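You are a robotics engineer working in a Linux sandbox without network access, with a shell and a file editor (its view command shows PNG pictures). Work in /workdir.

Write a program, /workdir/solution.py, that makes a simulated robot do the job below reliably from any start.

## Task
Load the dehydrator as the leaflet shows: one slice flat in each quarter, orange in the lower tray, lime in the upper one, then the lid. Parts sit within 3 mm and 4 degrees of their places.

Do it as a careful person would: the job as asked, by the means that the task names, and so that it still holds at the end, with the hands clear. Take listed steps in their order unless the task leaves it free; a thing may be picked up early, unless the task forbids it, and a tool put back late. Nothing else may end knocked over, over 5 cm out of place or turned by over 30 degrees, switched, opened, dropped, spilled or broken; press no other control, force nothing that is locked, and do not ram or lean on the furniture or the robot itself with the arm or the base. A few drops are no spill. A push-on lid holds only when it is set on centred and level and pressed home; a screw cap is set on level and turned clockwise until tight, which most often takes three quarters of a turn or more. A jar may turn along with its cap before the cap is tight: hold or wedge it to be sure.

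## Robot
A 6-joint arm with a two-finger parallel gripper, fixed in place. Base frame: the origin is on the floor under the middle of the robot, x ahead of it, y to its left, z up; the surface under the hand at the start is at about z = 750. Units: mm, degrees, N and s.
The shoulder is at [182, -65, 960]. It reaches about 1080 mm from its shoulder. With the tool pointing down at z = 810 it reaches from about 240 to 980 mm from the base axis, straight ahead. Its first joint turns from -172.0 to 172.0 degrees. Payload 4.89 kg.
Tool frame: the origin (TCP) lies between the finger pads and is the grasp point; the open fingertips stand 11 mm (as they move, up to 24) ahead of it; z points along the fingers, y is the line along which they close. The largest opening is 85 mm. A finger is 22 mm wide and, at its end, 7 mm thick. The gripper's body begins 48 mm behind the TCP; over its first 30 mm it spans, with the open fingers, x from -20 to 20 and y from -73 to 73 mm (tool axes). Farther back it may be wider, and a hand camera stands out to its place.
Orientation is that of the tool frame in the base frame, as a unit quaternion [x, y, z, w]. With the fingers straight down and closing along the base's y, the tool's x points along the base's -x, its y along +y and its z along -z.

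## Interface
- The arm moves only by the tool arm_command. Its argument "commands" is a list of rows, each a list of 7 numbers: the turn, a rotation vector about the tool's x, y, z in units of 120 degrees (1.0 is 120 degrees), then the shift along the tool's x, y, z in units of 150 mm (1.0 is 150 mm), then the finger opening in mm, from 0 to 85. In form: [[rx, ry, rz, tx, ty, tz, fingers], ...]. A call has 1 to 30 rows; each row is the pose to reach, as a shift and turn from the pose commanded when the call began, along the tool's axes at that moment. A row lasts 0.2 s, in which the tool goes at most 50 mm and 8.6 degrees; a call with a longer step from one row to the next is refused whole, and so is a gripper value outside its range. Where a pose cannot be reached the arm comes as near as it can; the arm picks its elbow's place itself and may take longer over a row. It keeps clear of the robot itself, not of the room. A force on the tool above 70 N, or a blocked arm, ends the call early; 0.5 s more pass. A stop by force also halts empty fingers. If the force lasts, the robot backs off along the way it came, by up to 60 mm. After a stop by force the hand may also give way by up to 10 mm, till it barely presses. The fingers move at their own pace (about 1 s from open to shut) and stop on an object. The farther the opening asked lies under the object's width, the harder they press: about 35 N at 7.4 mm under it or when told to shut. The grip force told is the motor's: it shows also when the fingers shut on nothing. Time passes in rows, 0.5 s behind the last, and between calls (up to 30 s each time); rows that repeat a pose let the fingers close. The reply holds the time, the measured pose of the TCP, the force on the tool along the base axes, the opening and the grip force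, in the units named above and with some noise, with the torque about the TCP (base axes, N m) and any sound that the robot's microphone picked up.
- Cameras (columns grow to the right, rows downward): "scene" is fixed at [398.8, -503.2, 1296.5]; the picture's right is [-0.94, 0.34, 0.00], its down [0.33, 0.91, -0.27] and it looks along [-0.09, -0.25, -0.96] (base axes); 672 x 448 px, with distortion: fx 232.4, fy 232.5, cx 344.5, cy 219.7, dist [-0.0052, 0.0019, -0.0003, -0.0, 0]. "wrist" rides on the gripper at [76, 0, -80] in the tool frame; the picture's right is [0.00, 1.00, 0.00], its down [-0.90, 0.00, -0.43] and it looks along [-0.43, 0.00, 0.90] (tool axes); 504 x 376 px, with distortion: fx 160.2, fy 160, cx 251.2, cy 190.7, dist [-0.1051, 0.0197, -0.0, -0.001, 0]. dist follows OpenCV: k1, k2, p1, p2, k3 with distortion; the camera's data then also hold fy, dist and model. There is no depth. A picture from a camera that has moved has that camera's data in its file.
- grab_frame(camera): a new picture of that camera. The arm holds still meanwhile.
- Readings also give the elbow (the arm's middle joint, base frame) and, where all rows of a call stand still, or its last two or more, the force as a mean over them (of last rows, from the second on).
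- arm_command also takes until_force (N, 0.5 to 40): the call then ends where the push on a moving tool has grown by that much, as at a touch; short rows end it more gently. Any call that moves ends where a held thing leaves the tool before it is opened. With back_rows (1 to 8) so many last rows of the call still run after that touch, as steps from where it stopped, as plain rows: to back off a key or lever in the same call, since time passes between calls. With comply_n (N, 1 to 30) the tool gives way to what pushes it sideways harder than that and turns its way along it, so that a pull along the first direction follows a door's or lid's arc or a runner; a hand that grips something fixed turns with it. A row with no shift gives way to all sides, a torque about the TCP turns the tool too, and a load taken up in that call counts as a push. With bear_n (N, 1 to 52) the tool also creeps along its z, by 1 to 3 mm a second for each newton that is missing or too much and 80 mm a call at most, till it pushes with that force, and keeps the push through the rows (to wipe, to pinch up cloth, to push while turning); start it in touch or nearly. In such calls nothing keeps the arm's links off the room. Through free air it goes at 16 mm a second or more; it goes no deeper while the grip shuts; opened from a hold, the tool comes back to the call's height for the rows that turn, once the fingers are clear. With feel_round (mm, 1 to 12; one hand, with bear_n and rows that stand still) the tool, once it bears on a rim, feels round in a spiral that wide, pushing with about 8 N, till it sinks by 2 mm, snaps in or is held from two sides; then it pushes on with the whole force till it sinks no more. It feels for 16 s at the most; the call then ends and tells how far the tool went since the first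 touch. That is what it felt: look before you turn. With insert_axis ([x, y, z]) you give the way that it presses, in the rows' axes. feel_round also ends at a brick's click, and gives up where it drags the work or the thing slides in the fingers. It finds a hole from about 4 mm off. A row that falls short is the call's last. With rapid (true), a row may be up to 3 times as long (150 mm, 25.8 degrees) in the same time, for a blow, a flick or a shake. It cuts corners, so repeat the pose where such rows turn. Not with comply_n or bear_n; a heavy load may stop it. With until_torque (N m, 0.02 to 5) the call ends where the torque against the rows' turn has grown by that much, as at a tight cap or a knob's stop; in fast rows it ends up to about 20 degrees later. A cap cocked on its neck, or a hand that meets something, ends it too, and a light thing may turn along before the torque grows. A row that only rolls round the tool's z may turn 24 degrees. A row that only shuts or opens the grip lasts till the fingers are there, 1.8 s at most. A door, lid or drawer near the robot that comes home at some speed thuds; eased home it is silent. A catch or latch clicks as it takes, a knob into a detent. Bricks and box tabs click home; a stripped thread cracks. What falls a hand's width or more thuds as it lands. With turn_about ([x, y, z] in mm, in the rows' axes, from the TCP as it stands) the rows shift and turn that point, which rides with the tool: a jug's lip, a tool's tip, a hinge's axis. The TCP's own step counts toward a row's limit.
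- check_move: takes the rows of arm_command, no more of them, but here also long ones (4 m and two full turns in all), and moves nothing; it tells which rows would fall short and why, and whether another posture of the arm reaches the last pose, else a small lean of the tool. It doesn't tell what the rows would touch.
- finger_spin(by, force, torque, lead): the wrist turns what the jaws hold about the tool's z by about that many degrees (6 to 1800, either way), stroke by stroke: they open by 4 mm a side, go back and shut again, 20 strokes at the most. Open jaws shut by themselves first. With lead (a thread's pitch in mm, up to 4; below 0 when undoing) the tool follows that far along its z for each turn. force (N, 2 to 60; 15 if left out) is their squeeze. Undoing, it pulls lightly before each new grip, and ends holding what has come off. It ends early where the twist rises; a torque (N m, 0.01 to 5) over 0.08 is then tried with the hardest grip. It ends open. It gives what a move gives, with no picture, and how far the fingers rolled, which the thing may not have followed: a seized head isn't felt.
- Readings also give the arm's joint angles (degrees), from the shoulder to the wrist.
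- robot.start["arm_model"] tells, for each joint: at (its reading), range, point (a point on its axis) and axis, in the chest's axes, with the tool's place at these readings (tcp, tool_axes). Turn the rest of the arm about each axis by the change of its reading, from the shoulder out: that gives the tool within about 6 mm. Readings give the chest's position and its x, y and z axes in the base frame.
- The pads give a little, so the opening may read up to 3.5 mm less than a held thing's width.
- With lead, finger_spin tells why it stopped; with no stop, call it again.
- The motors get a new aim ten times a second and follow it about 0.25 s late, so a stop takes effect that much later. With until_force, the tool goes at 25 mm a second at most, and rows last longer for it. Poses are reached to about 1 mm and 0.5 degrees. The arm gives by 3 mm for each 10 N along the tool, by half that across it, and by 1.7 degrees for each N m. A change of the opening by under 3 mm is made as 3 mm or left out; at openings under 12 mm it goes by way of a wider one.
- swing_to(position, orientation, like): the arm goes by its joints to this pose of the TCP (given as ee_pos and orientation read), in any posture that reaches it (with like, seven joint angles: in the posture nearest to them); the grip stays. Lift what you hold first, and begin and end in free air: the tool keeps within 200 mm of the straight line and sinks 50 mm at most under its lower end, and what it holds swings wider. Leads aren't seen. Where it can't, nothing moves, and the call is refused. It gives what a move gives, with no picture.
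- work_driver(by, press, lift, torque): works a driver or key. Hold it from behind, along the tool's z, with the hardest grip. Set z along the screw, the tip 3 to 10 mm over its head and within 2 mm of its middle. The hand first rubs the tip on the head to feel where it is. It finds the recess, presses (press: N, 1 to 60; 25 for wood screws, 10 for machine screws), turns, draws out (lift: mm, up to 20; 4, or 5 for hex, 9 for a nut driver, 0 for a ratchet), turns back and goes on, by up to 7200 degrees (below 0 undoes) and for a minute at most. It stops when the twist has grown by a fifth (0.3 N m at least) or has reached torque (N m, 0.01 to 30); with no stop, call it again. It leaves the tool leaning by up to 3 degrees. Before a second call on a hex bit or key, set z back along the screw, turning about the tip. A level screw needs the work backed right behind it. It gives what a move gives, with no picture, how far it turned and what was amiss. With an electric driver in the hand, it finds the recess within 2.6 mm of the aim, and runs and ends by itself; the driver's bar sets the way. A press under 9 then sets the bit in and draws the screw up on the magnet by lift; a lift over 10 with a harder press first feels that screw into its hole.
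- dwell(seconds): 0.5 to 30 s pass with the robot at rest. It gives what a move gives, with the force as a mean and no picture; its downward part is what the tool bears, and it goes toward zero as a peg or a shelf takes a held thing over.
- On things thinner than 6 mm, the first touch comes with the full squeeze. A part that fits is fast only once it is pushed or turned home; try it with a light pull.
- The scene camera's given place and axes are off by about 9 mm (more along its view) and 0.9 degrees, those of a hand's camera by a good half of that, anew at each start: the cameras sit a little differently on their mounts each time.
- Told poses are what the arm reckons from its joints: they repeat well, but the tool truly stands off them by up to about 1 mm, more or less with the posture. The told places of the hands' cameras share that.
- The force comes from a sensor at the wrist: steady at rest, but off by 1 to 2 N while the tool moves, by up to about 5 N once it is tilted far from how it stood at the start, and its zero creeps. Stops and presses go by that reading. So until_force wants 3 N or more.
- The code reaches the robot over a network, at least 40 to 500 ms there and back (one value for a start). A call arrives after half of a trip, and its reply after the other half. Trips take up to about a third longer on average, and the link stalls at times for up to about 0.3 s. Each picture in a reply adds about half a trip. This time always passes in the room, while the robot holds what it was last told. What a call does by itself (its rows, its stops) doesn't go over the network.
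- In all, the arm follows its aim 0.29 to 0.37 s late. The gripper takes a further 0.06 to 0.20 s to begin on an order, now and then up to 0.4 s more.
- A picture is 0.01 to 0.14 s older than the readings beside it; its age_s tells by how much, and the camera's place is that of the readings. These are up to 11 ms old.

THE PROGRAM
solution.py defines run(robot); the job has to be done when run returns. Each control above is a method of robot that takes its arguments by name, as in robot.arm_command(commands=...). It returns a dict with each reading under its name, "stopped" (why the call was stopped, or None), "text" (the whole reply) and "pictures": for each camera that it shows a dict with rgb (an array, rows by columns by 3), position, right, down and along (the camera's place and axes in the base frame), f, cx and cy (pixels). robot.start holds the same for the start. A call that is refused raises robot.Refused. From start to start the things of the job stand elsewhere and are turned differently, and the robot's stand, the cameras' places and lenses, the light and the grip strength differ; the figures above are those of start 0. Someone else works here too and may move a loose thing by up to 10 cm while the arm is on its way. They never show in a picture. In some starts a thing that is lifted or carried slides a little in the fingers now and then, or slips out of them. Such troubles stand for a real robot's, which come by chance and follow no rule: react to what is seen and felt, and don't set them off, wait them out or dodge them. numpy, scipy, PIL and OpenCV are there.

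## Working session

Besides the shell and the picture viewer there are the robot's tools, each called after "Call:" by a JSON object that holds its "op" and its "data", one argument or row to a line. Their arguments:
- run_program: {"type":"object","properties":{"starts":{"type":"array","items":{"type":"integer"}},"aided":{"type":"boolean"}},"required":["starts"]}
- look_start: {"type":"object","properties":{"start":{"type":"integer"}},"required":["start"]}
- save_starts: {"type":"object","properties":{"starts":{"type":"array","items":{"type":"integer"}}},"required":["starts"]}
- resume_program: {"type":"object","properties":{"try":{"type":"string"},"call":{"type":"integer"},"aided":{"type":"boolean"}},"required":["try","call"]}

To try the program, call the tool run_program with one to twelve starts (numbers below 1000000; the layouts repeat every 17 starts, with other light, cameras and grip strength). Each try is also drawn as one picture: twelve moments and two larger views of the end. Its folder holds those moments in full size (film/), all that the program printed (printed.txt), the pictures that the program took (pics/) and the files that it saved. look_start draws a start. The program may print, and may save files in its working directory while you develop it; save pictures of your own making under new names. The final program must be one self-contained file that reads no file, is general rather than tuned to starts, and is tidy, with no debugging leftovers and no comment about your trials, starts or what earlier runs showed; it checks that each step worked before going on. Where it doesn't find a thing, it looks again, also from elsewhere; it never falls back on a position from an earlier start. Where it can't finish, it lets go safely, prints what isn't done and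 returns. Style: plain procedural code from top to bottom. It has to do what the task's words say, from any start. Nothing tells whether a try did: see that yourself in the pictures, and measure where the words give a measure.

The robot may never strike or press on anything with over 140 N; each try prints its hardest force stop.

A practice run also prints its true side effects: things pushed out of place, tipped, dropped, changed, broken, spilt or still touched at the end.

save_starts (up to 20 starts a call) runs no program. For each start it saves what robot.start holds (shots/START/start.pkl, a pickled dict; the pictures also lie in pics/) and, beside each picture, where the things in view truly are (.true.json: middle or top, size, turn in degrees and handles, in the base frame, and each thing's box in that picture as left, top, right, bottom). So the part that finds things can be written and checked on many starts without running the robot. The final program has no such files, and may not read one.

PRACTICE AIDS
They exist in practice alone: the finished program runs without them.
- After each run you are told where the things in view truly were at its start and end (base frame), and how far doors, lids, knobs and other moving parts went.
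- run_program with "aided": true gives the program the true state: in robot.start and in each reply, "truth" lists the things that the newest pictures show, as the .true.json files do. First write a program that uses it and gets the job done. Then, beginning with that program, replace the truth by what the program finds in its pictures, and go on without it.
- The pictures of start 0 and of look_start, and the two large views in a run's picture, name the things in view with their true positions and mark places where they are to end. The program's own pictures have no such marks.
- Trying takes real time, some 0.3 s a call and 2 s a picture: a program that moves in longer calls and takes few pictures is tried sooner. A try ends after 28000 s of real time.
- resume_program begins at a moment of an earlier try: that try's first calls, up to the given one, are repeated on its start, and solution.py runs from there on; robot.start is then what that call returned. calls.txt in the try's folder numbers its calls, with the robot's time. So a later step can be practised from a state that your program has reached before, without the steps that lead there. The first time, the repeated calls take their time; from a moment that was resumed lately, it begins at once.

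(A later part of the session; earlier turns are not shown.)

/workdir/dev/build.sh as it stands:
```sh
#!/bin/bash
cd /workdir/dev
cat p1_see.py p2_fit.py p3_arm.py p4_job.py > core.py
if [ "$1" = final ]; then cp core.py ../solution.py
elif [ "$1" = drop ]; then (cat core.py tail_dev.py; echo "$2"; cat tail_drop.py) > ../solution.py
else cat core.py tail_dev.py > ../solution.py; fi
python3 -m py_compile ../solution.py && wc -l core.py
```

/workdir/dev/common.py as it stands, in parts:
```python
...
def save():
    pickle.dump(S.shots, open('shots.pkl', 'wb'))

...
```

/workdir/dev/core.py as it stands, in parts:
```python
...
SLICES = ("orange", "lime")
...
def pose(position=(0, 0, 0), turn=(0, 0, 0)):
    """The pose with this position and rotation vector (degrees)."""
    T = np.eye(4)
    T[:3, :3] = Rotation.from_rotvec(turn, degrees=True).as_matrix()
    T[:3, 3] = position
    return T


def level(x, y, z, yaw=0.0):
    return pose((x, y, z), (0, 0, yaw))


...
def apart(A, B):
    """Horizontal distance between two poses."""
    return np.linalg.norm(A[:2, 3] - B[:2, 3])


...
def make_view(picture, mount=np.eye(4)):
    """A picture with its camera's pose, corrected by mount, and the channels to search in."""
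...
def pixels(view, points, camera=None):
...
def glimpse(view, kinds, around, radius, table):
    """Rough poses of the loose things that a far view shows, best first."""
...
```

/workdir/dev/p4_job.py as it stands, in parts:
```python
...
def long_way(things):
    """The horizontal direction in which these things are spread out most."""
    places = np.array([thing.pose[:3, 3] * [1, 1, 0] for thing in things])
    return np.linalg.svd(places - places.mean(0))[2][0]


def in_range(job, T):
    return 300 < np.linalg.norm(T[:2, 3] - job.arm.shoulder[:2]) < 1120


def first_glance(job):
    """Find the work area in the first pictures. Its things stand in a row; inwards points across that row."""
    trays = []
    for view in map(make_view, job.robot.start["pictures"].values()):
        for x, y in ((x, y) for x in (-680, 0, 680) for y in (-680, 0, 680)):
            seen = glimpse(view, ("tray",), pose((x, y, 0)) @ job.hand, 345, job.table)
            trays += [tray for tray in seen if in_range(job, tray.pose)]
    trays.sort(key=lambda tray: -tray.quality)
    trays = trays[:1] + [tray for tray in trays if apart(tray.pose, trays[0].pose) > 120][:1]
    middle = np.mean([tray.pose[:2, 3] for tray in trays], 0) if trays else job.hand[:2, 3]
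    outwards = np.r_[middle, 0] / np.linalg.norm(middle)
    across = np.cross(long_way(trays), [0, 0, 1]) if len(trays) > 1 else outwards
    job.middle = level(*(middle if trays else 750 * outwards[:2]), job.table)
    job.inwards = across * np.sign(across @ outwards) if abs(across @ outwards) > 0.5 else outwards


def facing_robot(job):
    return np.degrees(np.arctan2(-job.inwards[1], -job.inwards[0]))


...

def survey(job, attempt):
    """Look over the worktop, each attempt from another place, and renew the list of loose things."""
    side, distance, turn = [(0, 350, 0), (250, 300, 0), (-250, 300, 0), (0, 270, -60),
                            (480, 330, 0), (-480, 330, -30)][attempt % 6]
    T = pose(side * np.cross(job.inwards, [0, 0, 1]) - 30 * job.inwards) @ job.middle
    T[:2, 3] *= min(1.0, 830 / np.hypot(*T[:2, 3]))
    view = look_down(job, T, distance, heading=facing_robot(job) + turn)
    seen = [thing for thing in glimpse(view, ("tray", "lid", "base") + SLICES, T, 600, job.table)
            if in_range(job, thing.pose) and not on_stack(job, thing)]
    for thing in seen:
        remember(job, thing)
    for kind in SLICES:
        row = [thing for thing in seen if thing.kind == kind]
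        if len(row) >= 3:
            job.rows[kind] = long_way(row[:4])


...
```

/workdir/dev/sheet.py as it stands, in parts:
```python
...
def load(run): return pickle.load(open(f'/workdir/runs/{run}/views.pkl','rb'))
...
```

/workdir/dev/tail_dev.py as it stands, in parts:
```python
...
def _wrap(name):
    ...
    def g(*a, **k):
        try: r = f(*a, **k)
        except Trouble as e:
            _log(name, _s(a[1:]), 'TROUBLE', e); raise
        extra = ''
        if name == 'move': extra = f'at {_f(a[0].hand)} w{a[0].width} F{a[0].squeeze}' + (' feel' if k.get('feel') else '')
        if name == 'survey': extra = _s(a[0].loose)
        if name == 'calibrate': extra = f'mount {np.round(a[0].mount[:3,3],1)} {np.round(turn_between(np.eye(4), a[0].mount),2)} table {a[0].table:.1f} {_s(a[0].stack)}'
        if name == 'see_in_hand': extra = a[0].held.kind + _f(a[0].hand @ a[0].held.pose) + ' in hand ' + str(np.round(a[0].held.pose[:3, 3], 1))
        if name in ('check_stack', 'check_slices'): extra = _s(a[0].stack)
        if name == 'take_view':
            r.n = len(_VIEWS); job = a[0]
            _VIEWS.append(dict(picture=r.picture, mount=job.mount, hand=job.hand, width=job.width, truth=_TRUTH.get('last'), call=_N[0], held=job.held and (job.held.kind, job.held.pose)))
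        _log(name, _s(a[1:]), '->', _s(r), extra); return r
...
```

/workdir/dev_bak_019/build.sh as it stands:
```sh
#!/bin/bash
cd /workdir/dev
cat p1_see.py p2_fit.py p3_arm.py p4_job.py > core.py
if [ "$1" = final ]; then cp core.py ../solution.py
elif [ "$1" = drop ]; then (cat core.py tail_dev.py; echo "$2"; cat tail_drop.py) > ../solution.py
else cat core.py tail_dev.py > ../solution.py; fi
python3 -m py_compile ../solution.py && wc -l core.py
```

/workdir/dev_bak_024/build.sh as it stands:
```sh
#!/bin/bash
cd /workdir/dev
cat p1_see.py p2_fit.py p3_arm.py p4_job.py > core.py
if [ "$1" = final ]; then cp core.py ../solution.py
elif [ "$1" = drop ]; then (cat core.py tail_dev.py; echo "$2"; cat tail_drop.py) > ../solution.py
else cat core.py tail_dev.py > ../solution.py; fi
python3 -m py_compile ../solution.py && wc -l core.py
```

```bash
cd /workdir/dev; cat p2_fit.py
```

```text
def measure(view, kind, T, window):
    """Search across each edge of the model, window mm to either side, for the picture's edge."""
    size = grain(view, T)
    step = size / 4
    points, normals, places, across, looked_at = [], [], [], [], 0
    for group in (group for group in MODELS[kind] if group.fine):
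        visible = in_sight(view, apply(T, group.points))
        if not visible.any():
            continue
        looked_at += visible.sum()
        P, N = group.points[visible], group.normals[visible]
        tangent = np.cross(N, [0, 0, 1])
        sigma = max(0.85 * size, 0.55 * group.order) / step
        inner, margin = int(max(window, size) / step) + 1, int(3 * sigma)
        offsets = np.arange(-inner - margin, inner + margin + 1) * step
        lines = P[:, None] + offsets[:, None] * N[:, None]
        values = np.mean([sample(view, group.channel, apply(T, lines + side * tangent[:, None]))
                          for side in (-1.2, 0, 1.2)], 0)
        mean = values.mean(1, keepdims=True)
        response = gaussian_filter1d((values - mean) / (mean + 15), sigma, order=group.order)
        response = group.sign * sigma ** group.order * response[:, margin:-margin]
        peak = response.argmax(1)
        good = (peak > 0) & (peak < 2 * inner) & (response.max(1) > 0.012)
        before, at, after = (response[good, peak[good] + i] for i in (-1, 0, 1))
        shift = (peak[good] - inner + 0.5 * (before - after) / (before - 2 * at + after - 1e-9)) * step
        edge = P[good] + shift[:, None] * N[good]
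        place = pixels(view, apply(T, edge))
        along = pixels(view, apply(T, edge + tangent[good])) - place
        points.append(P[good])
        normals.append(N[good])
        places.append(place)
        across.append(along[:, ::-1] * [1, -1] / (np.linalg.norm(along, axis=1, keepdims=True) + 1e-9))
    return SimpleNamespace(view=view, looked_at=looked_at,
                           points=np.vstack(points + [np.zeros((0, 3))]),
                           normals=np.vstack(normals + [np.zeros((0, 3))]),
                           places=np.vstack(places + [np.zeros((0, 2))]),
                           across=np.vstack(across + [np.zeros((0, 2))]))


def misfit(marks, T, growth=0.0, camera=None):
    """Pixels between the measured edges and the model at T."""
    model = pixels(marks.view, apply(T, marks.points + growth * marks.normals), camera)
    return ((model - marks.places) * marks.across).sum(1)


def solve(errors, slack, x):
    """Robust least squares from x on; slack tells how far each unknown may be expected to leave zero."""
    prior = 0.25 / np.square(slack)
    for scale in (4, 2, 1, 0.6, 0.4, 0.4, 0.4):
        e = errors(x)
        J = np.stack([(errors(x + nudge) - e) * 1e3 for nudge in np.eye(len(x)) * 1e-3], 1)
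        weighted = J.T / (1 + (e / scale) ** 2)
        x = x - np.linalg.solve(weighted @ J + np.diag(prior), weighted @ e + prior * x)
    return x


def fit(views, kind, guess, rise=0.05, tilt=0.02, windows=(3.0, 2.0, 2.0)):
    """Refine a thing's pose. It may rise (mm) and tilt (degrees) about this much from the guess."""
    round_one = kind in SLICES
    slack = [20, 20, rise, tilt, tilt, 0.01 if round_one else 10, 0.5 if round_one else 0.01]
    x = np.zeros(7)

    def errors(x):
        return np.concatenate([misfit(m, guess @ pose(x[:3], x[3:6]), x[6]) for m in marks])

    for window in windows:
        marks = [measure(view, kind, guess @ pose(x[:3], x[3:6]), window) for view in views]
        x = solve(errors, slack, x)
    everything = len(views) * sum(len(group.points) for group in MODELS[kind] if group.fine)
    looked_at = max(sum(m.looked_at for m in marks), 0.35 * everything)
    quality = (abs(errors(x)) < 0.6).sum() / looked_at if abs(x[6]) < 1.3 else 0.0
    return SimpleNamespace(kind=kind, pose=guess @ pose(x[:3], x[3:6]), quality=quality, marks=marks)


def colour(view, T, kind):
    """What the rind of a slice at this pose shows: "orange", "lime", "glare" or nothing."""
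    points = apply(T, circles(HALF_SIZE[kind] - np.array([0, 0.7, 1.4, 2.1]), 6, 24)[0])
    points = points[in_sight(view, points)]
    if len(points) < 30:
        return None
    rgb = sample(view, "rgb", points[None])[0].clip(0, 255)
    red, green, blue = rgb.T
    yellow = np.maximum(red, green) - blue
    purity = yellow / (rgb.max(1) + 20)
    if np.quantile(purity, 0.75) < 0.15:
        return "glare" if np.median(rgb) > 160 else None
    redness = ((red - green) / (yellow.clip(0) + 5))[purity >= np.median(purity)]
    return "orange" if np.quantile(redness, [0.05, 0.6]).mean() > 0.1 else "lime"


def is_there(thing):
    return thing.quality > 0.55


def has_colour(view, thing):
    return colour(view, thing.pose, thing.kind) in (thing.kind, "glare")


def covered(view, tray):
    """Points of a tray's floor around which something hides the mesh."""
    line = np.arange(-70, 71, 3.5)
    points = apply(tray, np.stack([*np.meshgrid(line, line), np.full((len(line), len(line)), 6.5)], -1))
    light = sample(view, "light", points)
    bars = (light[:-1:2, :-1:2] + light[2::2, :-1:2] + light[:-1:2, 2::2] + light[2::2, 2::2]) / 4
    plain = (bars - light[1::2, 1::2] < 0.2 * bars) & in_sight(view, points[1::2, 1::2])
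    plain[8:12, 8:12] = False  # the hub
    return points[1::2, 1::2][cv2.erode(plain.astype(np.uint8), np.ones((3, 3)), borderValue=0) > 0]


def propped(kind, floor, tilt):
    """The height of a thing that is tilted this much, with its low side on a floor."""
    return floor + HALF_SIZE[kind] * np.sin(np.radians(tilt))


def spot(view, kind, around, radius, floors, count=2, tilts=(0,), **freedom):
    """The things of a kind that a close view shows near a place, on floors of these heights, best first."""
    step = float(np.clip(grain(view, around), 1.25, 2.0)) if len(tilts) == 1 else 2.0
    matches = [match for z in floors for tilt in tilts
               for match in scan(view, kind, level(*around[:2, 3], propped(kind, z, tilt)), radius, step, count, tilt)]
    fits = [fit([view], kind, T, **freedom) for score, T in matches if score > 0.2]
    found = []
    for thing in sorted(filter(is_there, fits), key=lambda thing: -thing.quality):
        if all(apart(thing.pose, other.pose) > 20 for other in found):
            found.append(thing)
    return found


def glimpse(view, kinds, around, radius, table):
    """Rough poses of the loose things that a far view shows, best first."""
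    least = {"base": 0.38, "tray": 0.46, "lid": 0.29, "orange": 0.38, "lime": 0.38}
    found = []
    for kind in kinds:
        z = table + (RACK_HEIGHT if kind in SLICES else 0)
        for score, T in scan(view, kind, level(*around[:2, 3], z), radius, 2.0, 10 if kind in SLICES else 3):
            room = 30 if kind in SLICES else 110
            taken = any(apart(T, other.pose) < room for other in found)
            thing = SimpleNamespace(kind=kind, pose=T, quality=score)
            if score > least[kind] and not taken and (kind not in SLICES or has_colour(view, thing)):
                found.append(thing)
    return found
```

```bash
cd /workdir/dev; python3 - <<'E'
from core import *
import pickle
from PIL import Image, ImageDraw
ims=[]
for s in (219,83):
    d=pickle.load(open(f'../shots/{s}/start.pkl','rb'))
    v=make_view(d['pictures']['scene']); print(s,np.round(v.camera[:3,3]))
    im=Image.fromarray(d['pictures']['scene']['rgb']).resize((1008,672),Image.LANCZOS); dr=ImageDraw.Draw(im)
    for z,c in ((750,'red'),(1000,'blue')):
        for x in range(0,701,100):
            for y in (-700,-800,-900):
                u=pixels(v,np.array([[x,y,z]],float))[0]*1.5
                dr.ellipse([u[0]-2,u[1]-2,u[0]+2,u[1]+2],fill=c); dr.text(tuple(u+3),f'{x//100},{y//100}',fill=c)
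    ims.append(im)
W=Image.new('RGB',(1008,1344)); W.paste(ims[0],(0,0)); W.paste(ims[1],(0,672)); W.save('/tmp/leaf.png')
E
```

```text
219 [ 221. -647. 1448.]
83 [ 394. -504. 1449.]
```

View /tmp/leaf.png

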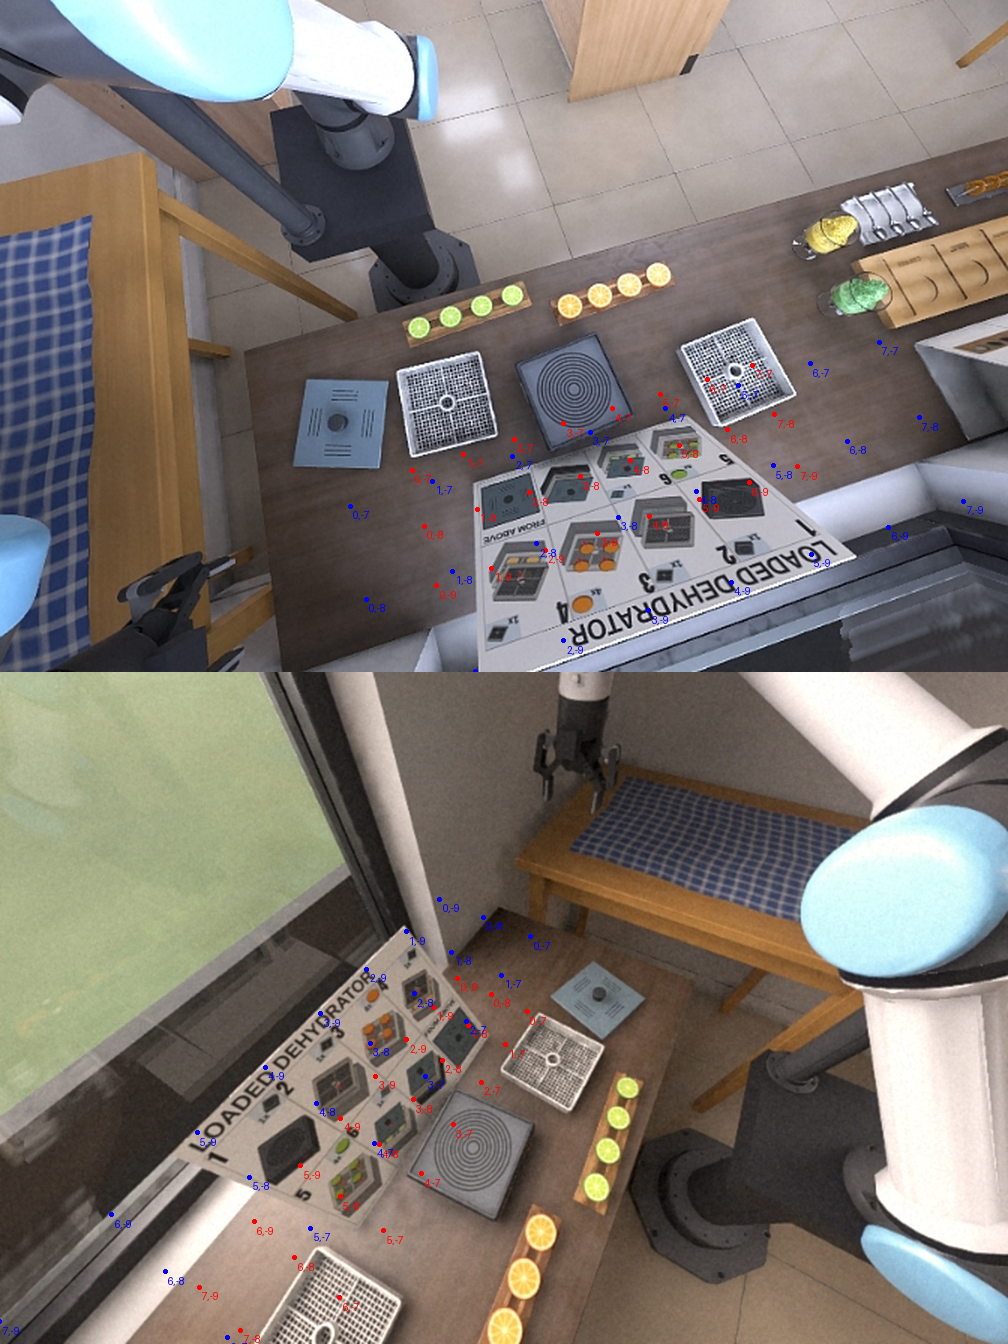

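```bash
cd /workdir/dev; python3 - <<'E'
s=open('p4_job.py').read()
old=s[s.index("def first_glance(job):"):s.index("def facing_robot(job):")]
new='''def face_row(job, parts):
    """The parts stand in a row. Let inwards point across that row, away from the robot."""
    outwards = np.r_[job.middle[:2, 3], 0] / np.hypot(*job.middle[:2, 3])
    across = np.cross(long_way(parts), [0, 0, 1]) if len(parts) > 1 else outwards
    job.inwards = across * np.sign(across @ outwards) if abs(across @ outwards) > 0.5 else outwards


def first_glance(job):
    """Find the work area by the trays in the first pictures."""
    trays = []
    for view in map(make_view, job.robot.start["pictures"].values()):
        for x, y in ((x, y) for x in (-680, 0, 680) for y in (-680, 0, 680)):
            seen = glimpse(view, ("tray",), pose((x, y, 0)) @ job.hand, 345, job.table)
            trays += [tray for tray in seen if in_range(job, tray.pose)]
    trays.sort(key=lambda tray: -tray.quality)
    trays = trays[:1] + [tray for tray in trays if apart(tray.pose, trays[0].pose) > 120][:1]
    places = [tray.pose[:2, 3] for tray in trays] or [750 * job.hand[:2, 3] / np.hypot(*job.hand[:2, 3])]
    job.middle = level(*np.mean(places, 0), job.table)
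    face_row(job, trays)


'''
s=s.replace(old,new)
old='''        survey(job, attempt)
        kinds = [thing.kind for thing in job.loose]
        if kinds.count("tray") >= 2 and "lid" in kinds and sum(kind in SLICES for kind in kinds) >= 8:
            return
'''
new='''        survey(job, attempt)
        kinds = [thing.kind for thing in job.loose]
        if kinds.count("tray") >= 2 and "lid" in kinds and sum(kind in SLICES for kind in kinds) >= 8:
            break
    face_row(job, job.stack + [thing for thing in job.loose if thing.kind == "tray"])
'''
assert old in s
s=s.replace(old,new)
open('p4_job.py','w').write(s)
E
echo "_wrap('face_row')" >> tail_dev.py; sed -i "s/        if name == 'survey': extra = _s(a\[0\].loose)/        if name == 'survey': extra = _s(a[0].loose)\n        if name == 'face_row': extra = str(np.round(a[0].inwards, 2))/" tail_dev.py; ./build.sh
```

```text
1274 core.py
```

Call:
{"op": "run_program", "data": {
  "starts": [83,97,215,218,219]
}}

```text
start 83: the program ran to its end; ended at 436 s after 268 calls; force stops 0; side effects: none; picture: runs/038_start83/film.png
truly, at the start (base frame, mm): dehydrator base middle [332.0, -636.0, 781.0], turned -175.0 degrees; drying tray middle [642.0, -692.0, 765.0], turned -85.0 degrees; orange slice middle [577.0, -467.0, 767.0], turned -176.0 degrees; orange slice middle [512.0, -471.0, 767.0], turned -136.0 degrees; orange slice middle [448.0, -475.0, 767.0], turned -96.0 degrees; orange slice middle [383.0, -479.0, 767.0], turned -56.0 degrees; drying tray middle [102.0, -592.0, 765.0], turned -3.0 degrees; lime slice middle [279.0, -424.0, 767.0], turned -177.0 degrees; lime slice middle [214.0, -428.0, 767.0], turned -137.0 degrees; lime slice middle [149.0,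 -432.0, 767.0], turned -97.0 degrees; lime slice middle [84.0, -436.0, 767.0], turned -57.0 degrees; dehydrator lid middle [-100.0, -570.0, 765.0], turned 162.0 degrees
truly, at the end (base frame, mm): dehydrator base middle [332.0, -636.0, 781.0], turned -175.0 degrees; drying tray middle [332.0, -637.0, 822.0], turned -85.0 degrees; drying tray middle [332.0, -637.0, 847.0], turned 5.0 degrees; dehydrator lid middle [332.0, -637.0, 872.0], turned -175.0 degrees; leaflet middle [320.0, -841.0, 883.0], turned 180.0 degrees; draining rack middle [480.0, -473.0, 757.0], turned -176.0 degrees; draining rack middle [182.0, -430.0, 757.0], turned -177.0 degrees
The dehydrator is loaded.

start 97: the program ran to its end; ended at 443 s after 286 calls; force stops 0; side effects: none; picture: runs/038_start97/film.png
truly, at the start (base frame, mm): dehydrator base middle [423.0, -761.0, 781.0], turned -180.0 degrees; drying tray middle [613.0, -783.0, 765.0], turned 178.0 degrees; orange slice middle [680.0, -614.0, 767.0], turned 179.0 degrees; orange slice middle [615.0, -612.0, 767.0], turned -141.0 degrees; orange slice middle [550.0, -611.0, 767.0], turned -101.0 degrees; orange slice middle [485.0, -609.0, 767.0], turned -61.0 degrees; drying tray middle [194.0, -736.0, 765.0], turned 172.0 degrees; lime slice middle [387.0, -578.0, 767.0], turned 178.0 degrees; lime slice middle [322.0, -576.0, 767.0], turned -142.0 degrees; lime slice middle [257.0, -574.0, 767.0], turned -102.0 degrees; lime slice middle [192.0, -571.0, 767.0], turned -62.0 degrees; dehydrator lid middle [-23.0, -901.0, 765.0], turned 26.0 degrees; draining rack middle [583.0, -611.0, 757.0], turned 179.0 degrees; draining rack middle [290.0, -575.0, 757.0], turned 178.0 degrees
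truly, at the end (base frame, mm): dehydrator base middle [423.0, -761.0, 781.0], turned -180.0 degrees; drying tray middle [423.0, -762.0, 822.0], turned -180.0 degrees; drying tray middle [423.0, -763.0, 847.0], turned -180.0 degrees; dehydrator lid middle [423.0, -762.0, 872.0], turned 0.0 degrees; draining rack middle [290.0, -575.0, 757.0], turned 178.0 degrees; draining rack middle [583.0, -611.0, 757.0], turned 178.0 degrees; leaflet middle [489.0, -992.0, 883.0], turned -178.0 degrees
The dehydrator is loaded.

start 215: the program ran to its end; ended at 399 s after 284 calls; force stops 0; side effects: none; picture: runs/038_start215/film.png
truly, at the start (base frame, mm): dehydrator base middle [361.0, -721.0, 781.0], turned 176.0 degrees; drying tray middle [580.0, -721.0, 765.0], turned 167.0 degrees; orange slice middle [597.0, -575.0, 767.0], turned 167.0 degrees; orange slice middle [533.0, -559.0, 767.0], turned -153.0 degrees; orange slice middle [470.0, -544.0, 767.0], turned -113.0 degrees; orange slice middle [407.0, -529.0, 767.0], turned -73.0 degrees; drying tray middle [175.0, -720.0, 765.0], turned 180.0 degrees; lime slice middle [277.0, -542.0, 767.0], turned -175.0 degrees; lime slice middle [213.0, -547.0, 767.0], turned -135.0 degrees; lime slice middle [148.0, -553.0, 767.0], turned -95.0 degrees; lime slice middle [83.0, -559.0, 767.0], turned -55.0 degrees; dehydrator lid middle [-21.0, -745.0, 765.0], turned 101.0 degrees; tea towel middle [-561.0, -561.0, 911.0], its own corners [[-795.0, -896.0, 911.0], [-332.0, -892.0, 912.0], [-324.0, -230.0, 911.0], [-787.0, -235.0, 911.0]], 100% lying open
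truly, at the end (base frame, mm): dehydrator base middle [361.0, -721.0, 781.0], turned 176.0 degrees; drying tray middle [361.0, -723.0, 822.0], turned 176.0 degrees; drying tray middle [361.0, -723.0, 847.0], turned 177.0 degrees; dehydrator lid middle [361.0, -723.0, 872.0], turned 86.0 degrees; draining rack middle [180.0, -550.0, 757.0], turned -175.0 degrees; leaflet middle [389.0, -939.0, 883.0], turned 179.0 degrees; draining rack middle [502.0, -552.0, 757.0], turned 167.0 degrees
At the lower tray: the tray is no longer where it was.
The dehydrator is loaded.

start 218: the program ran to its end; ended at 386 s after 274 calls; force stops 0; side effects: none; picture: runs/038_start218/film.png
truly, at the start (base frame, mm): dehydrator base middle [432.0, -723.0, 781.0], turned -6.0 degrees; drying tray middle [712.0, -685.0, 765.0], turned -94.0 degrees; orange slice middle [659.0, -526.0, 767.0], turned -172.0 degrees; orange slice middle [595.0, -534.0, 767.0], turned -132.0 degrees; orange slice middle [531.0, -543.0, 767.0], turned -92.0 degrees; orange slice middle [466.0, -552.0, 767.0], turned -52.0 degrees; drying tray middle [229.0, -737.0, 765.0], turned -173.0 degrees; lime slice middle [374.0, -571.0, 767.0], turned 179.0 degrees; lime slice middle [309.0, -570.0, 767.0], turned -141.0 degrees; lime slice middle [244.0, -569.0, 767.0], turned -101.0 degrees; lime slice middle [179.0, -567.0, 767.0], turned -61.0 degrees; dehydrator lid middle [0.0, -633.0, 765.0], turned -54.0 degrees; draining rack middle [277.0, -569.0, 757.0], turned 179.0 degrees
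truly, at the end (base frame, mm): dehydrator base middle [432.0, -723.0, 781.0], turned -6.0 degrees; drying tray middle [432.0, -722.0, 822.0], turned -96.0 degrees; drying tray middle [432.0, -722.0, 847.0], turned 174.0 degrees; dehydrator lid middle [433.0, -722.0, 872.0], turned -96.0 degrees; leaflet middle [420.0, -941.0, 883.0], turned 180.0 degrees; draining rack middle [277.0, -569.0, 757.0], turned 179.0 degrees; draining rack middle [563.0, -539.0, 757.0], turned -172.0 degrees
The dehydrator is loaded.

start 219: the program ran to its end; ended at 415 s after 280 calls; force stops 0; side effects: none; picture: runs/038_start219/film.png
truly, at the start (base frame, mm): dehydrator base middle [332.0, -636.0, 781.0], turned -175.0 degrees; drying tray middle [642.0, -692.0, 765.0], turned -85.0 degrees; orange slice middle [577.0, -467.0, 767.0], turned -176.0 degrees; orange slice middle [512.0, -471.0, 767.0], turned -136.0 degrees; orange slice middle [448.0, -475.0, 767.0], turned -96.0 degrees; orange slice middle [383.0, -479.0, 767.0], turned -56.0 degrees; drying tray middle [102.0, -592.0, 765.0], turned -3.0 degrees; lime slice middle [279.0, -424.0, 767.0], turned -177.0 degrees; lime slice middle [214.0, -428.0, 767.0], turned -137.0 degrees; lime slice middle [149.0, -432.0, 767.0], turned -97.0 degrees; lime slice middle [84.0, -436.0, 767.0], turned -57.0 degrees; dehydrator lid middle [-100.0, -570.0, 765.0], turned 162.0 degrees
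truly, at the end (base frame, mm): dehydrator base middle [332.0, -636.0, 781.0], turned -175.0 degrees; dehydrator lid middle [332.0, -638.0, 872.0], turned -175.0 degrees; leaflet middle [320.0, -841.0, 883.0], turned 180.0 degrees; draining rack middle [480.0, -473.0, 757.0], turned -176.0 degrees; draining rack middle [182.0, -430.0, 757.0], turned -177.0 degrees
The dehydrator is loaded.
```

```bash
cd /workdir/dev; grep -h face_row ../runs/038_start*/log.txt | cut -c1-220; grep -n -B8 -A6 "no longer" ../runs/038_start215/log.txt | cut -c1-200 | head -40; python3 verify.py 038_start83:332:-636 038_start97:423:-761 038_start215:361:-721 038_start218:432:-723 038_start219:332:-636 033_start82:432:-722 033_start84:479:-763 033_start85:431:-705 033_start86:415:-720 033_start87:477:-715 033_start88:435:-733 033_start89:407:-725 033_start90:416:-729
```

```text
[0 0s] face_row [[tray(181.6,-714.2,750.0 y0.0 t0.0)q0.86 tray(589.6,-724.2,750.0 y76.7 t0.0)q0.85]] -> None [-0.02 -1.    0.  ]
[25 49s] face_row [[base(360.3,-721.8,749.9 y86.4 t0.0)q0.98 tray(175.0,-719.8,749.9 y0.0 t0.0)q0.93 tray(579.0,-719.8,749.9 y76.7 t0.0)q0.90]] -> None [ 0. -1.  0.]
[0 0s] face_row [[tray(720.0,-678.2,750.0 y86.7 t0.0)q0.88 tray(238.0,-738.2,750.0 y6.7 t0.0)q0.76]] -> None [ 0.12 -0.99 -0.  ]
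[25 47s] face_row [[base(432.0,-722.7,749.7 y84.0 t0.0)q0.92 tray(228.3,-739.0,749.7 y6.7 t0.0)q0.88 tray(712.3,-687.0,749.7 y86.7 t0.0)q0.85]] -> None [ 0.11 -0.99  0.  ]
[0 0s] face_row [[tray(96.7,-597.3,750.0 y86.7 t0.0)q0.87 tray(646.7,-697.3,750.0 y3.3 t0.0)q0.77]] -> None [-0.18 -0.98  0.  ]
[25 49s] face_row [[base(332.9,-638.0,749.9 y5.2 t0.0)q0.93 tray(104.3,-592.5,749.9 y86.7 t0.0)q0.88 tray(644.3,-690.5,749.9 y3.3 t0.0)q0.79]] -> None [-0.18 -0.98  0.  ]
[0 0s] face_row [[tray(89.1,-591.1,750.0 y86.7 t0.0)q0.80 tray(635.1,-683.1,750.0 y6.7 t0.0)q0.46]] -> None [-0.17 -0.99  0.  ]
[25 56s] face_row [[base(332.9,-636.4,749.4 y5.2 t0.0)q0.93 tray(103.9,-590.8,749.4 y86.7 t0.0)q0.85 tray(641.9,-690.8,749.4 y3.3 t0.0)q0.83]] -> None [-0.18 -0.98  0.  ]
[0 0s] face_row [[tray(608.5,-775.1,750.0 y86.7 t0.0)q0.73]] -> None [ 0.62 -0.79  0.  ]
[27 54s] face_row [[base(421.7,-761.5,749.4 y0.3 t0.0)q0.99 tray(193.2,-734.6,749.4 y83.3 t0.0)q0.89 tray(610.9,-780.8,749.4 y86.7 t0.0)q0.59]] -> None [-0.11 -0.99  0.  ]
43-[29 56s] take_view [] -> view10 
44-[29 56s] spot [tray (579.0,-719.8,749.9 y76.7 t0.0) 125 [749.9] 2 [0]] -> [tray(579.3,-720.1,750.7 y77.4 t0.1)q0.95] 
45-[29 56s] examine [tray(579.0,-719.8,749.9 y76.7 t0.0)q0.90] -> tray(579.3,-720.1,750.7 y77.4 t0.0)q0.95 
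46-[29 56s] find [tray ] -> tray(579.3,-720.1,750.7 y77.4 t0.0)q0.95 
47-[29 56s] plan [tray(579.3,-720.1,750.7 y77.4 t0.0)q0.95 (360.1,-721.9,806.9 y86.3 t0.0)] -> cost 1.2 pick (579.3,-720.1,787.7 y17.4 t0.0) place (360.1,-721.9,844.0 y26.3 t0.0) open 48.0 
48-[30 58s] move [(579.3,-720.1,853.9 y17.4 t0.0) 45.0] -> False at (579.4,-720.6,853.8 y17.2 t0.2) w48.0 F0.0
49-[31 60s] move [(579.3,-720.1,815.7 y17.4 t0.0)] -> False at (580.1,-719.5,815.5 y17.4 t0.1) w48.0 F0.1
50-[32 60s] take_view [] -> view11 
51:[32 60s] pick [tray(579.3,-720.1,750.7 y77.4 t0.0)q0.95 cost 1.2 pick (579.3,-720.1,787.7 y17.4 t0.0) place (360.1,-721.9,844.0 y26.3 t0.0) open 48.0] TROUBLE the tray is no longer where it was
52:[32 60s] add_part [tray] TROUBLE the tray is no longer where it was
53-[33 62s] move [(580.1,-719.5,853.9 y17.4 t0.1) 15.0] -> False at (580.2,-718.9,854.2 y17.4 t0.1) w48.0 F0.2
54-[33 62s] let_go [] -> None 
55-[34 64s] move [(300.6,-740.5,916.9 y17.4 t0.0) 45.0] -> False at (300.3,-740.5,917.4 y17.5 t0.5) w84.7 F0.1
56-[35 64s] take_view [] -> view12 
57-[35 64s] follow_stack [(360.6,-721.6,749.9 y86.4 t0.0)] -> None 
58-[35 64s] check_stack [] -> view12 [base(360.6,-721.6,749.9 y86.4 t0.0)q0.98]
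038_start83 | orange 168 off 0.6 0.2 0.7 0.7 | lime 288 off 0.4 0.7 1.1 0.3
038_start97 | orange 185 off 0.6 0.9 0.4 1.2 | lime 306 off 0.9 0.8 0.7 0.2
038_start215 | orange 184 off 1.0 0.3 0.9 0.3 | lime 303 off 0.7 1.3 1.3 0.2
038_start218 | orange 174 off 0.8 0.6 0.5 0.4 | lime 294 off 0.8 1.0 1.6 0.5
038_start219 | orange 179 off 0.6 0.7 0.7 1.0 | lime 300 off 0.5 0.3 0.7 0.9
033_start82 | orange 173 off 0.7 0.4 1.4 1.1 | lime 331 off 0.5 0.6 0.5 1.9
033_start84 | orange 167 off 0.2 1.0 0.5 1.1 | lime 301 off 0.4 0.5 0.9 0.2
033_start85 | orange 185 off 0.5 0.5 1.3 0.4 | lime 302 off 0.7 0.2 0.1 0.1
033_start86 | orange 163 off 0.6 0.7 0.8 0.5 | lime 290 off 0.4 0.9 1.0 0.4
033_start87 | orange 216 off 0.5 0.2 0.6 0.5 | lime 337 off 1.4 0.6 1.2 1.2
033_start88 | orange 181 off 0.9 0.7 0.5 1.0 | lime 300 off 1.1 0.4 0.9 1.4
033_start89 | orange 170 off 0.3 0.1 0.9 0.9 | lime 303 off 1.3 1.0 0.6 0.7
033_start90 | orange 163 off 0.3 0.2 1.0 0.9 | lime 283 off 0.5 0.7 0.3 0.8
```

```bash
cd /workdir/dev; sed -n 58,70p ../runs/038_start215/log.txt | cut -c1-200; ./build.sh final; cp core.py final_039.py; md5sum ../solution.py; awk 'length>120' ../solution.py | wc -l; python3 -m pyflakes ../solution.py 2>&1 | head
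```

```text
[35 64s] check_stack [] -> view12 [base(360.6,-721.6,749.9 y86.4 t0.0)q0.98]
[36 66s] move [(520.2,-738.8,890.7 y17.5 t0.0) 45.0] -> False at (519.3,-739.5,889.9 y17.4 t0.2) w84.7 F0.0
[37 66s] take_view [] -> view13 
[37 66s] spot [tray (579.3,-720.1,750.7 y77.4 t0.0) 125 [749.9] 2 [0]] -> [tray(666.7,-722.2,750.4 y76.8 t0.3)q0.90] 
[38 68s] move [(605.5,-707.9,890.4 y-12.6 t0.0) 45.0] -> False at (605.6,-708.5,891.0 y-12.5 t0.1) w84.7 F0.0
[39 68s] take_view [] -> view14 
[39 68s] spot [tray (666.7,-722.2,750.4 y76.8 t0.3) 125 [749.9] 2 [0]] -> [tray(667.1,-722.1,750.7 y76.8 t0.2)q0.90] 
[39 68s] examine [tray(579.3,-720.1,750.7 y77.4 t0.0)q0.95] -> tray(667.1,-722.1,750.7 y76.8 t0.0)q0.90 
[39 68s] find [tray ] -> tray(667.1,-722.1,750.7 y76.8 t0.0)q0.90 
[39 68s] plan [tray(667.1,-722.1,750.7 y76.8 t0.0)q0.90 (360.6,-721.6,806.9 y86.4 t0.0)] -> cost 13.7 pick (665.7,-721.9,789.5 y-8.2 t12.0) place (359.2,-721.6,845.7 y1.4 t12.0) open 48.0 
[40 71s] move [(665.7,-721.9,855.7 y-8.2 t12.0) 45.0] -> False at (666.8,-721.5,855.5 y-8.3 t12.0) w48.0 F0.1
[41 72s] move [(665.7,-721.9,817.5 y-8.2 t12.0)] -> False at (665.1,-721.8,816.8 y-8.2 t11.9) w48.0 F0.0
[42 72s] take_view [] -> view15 
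1274 core.py
3c0be7bdd84e6eb2474cab9a2f096f9a  ../solution.py
0
python3.13: No module named pyflakes
```

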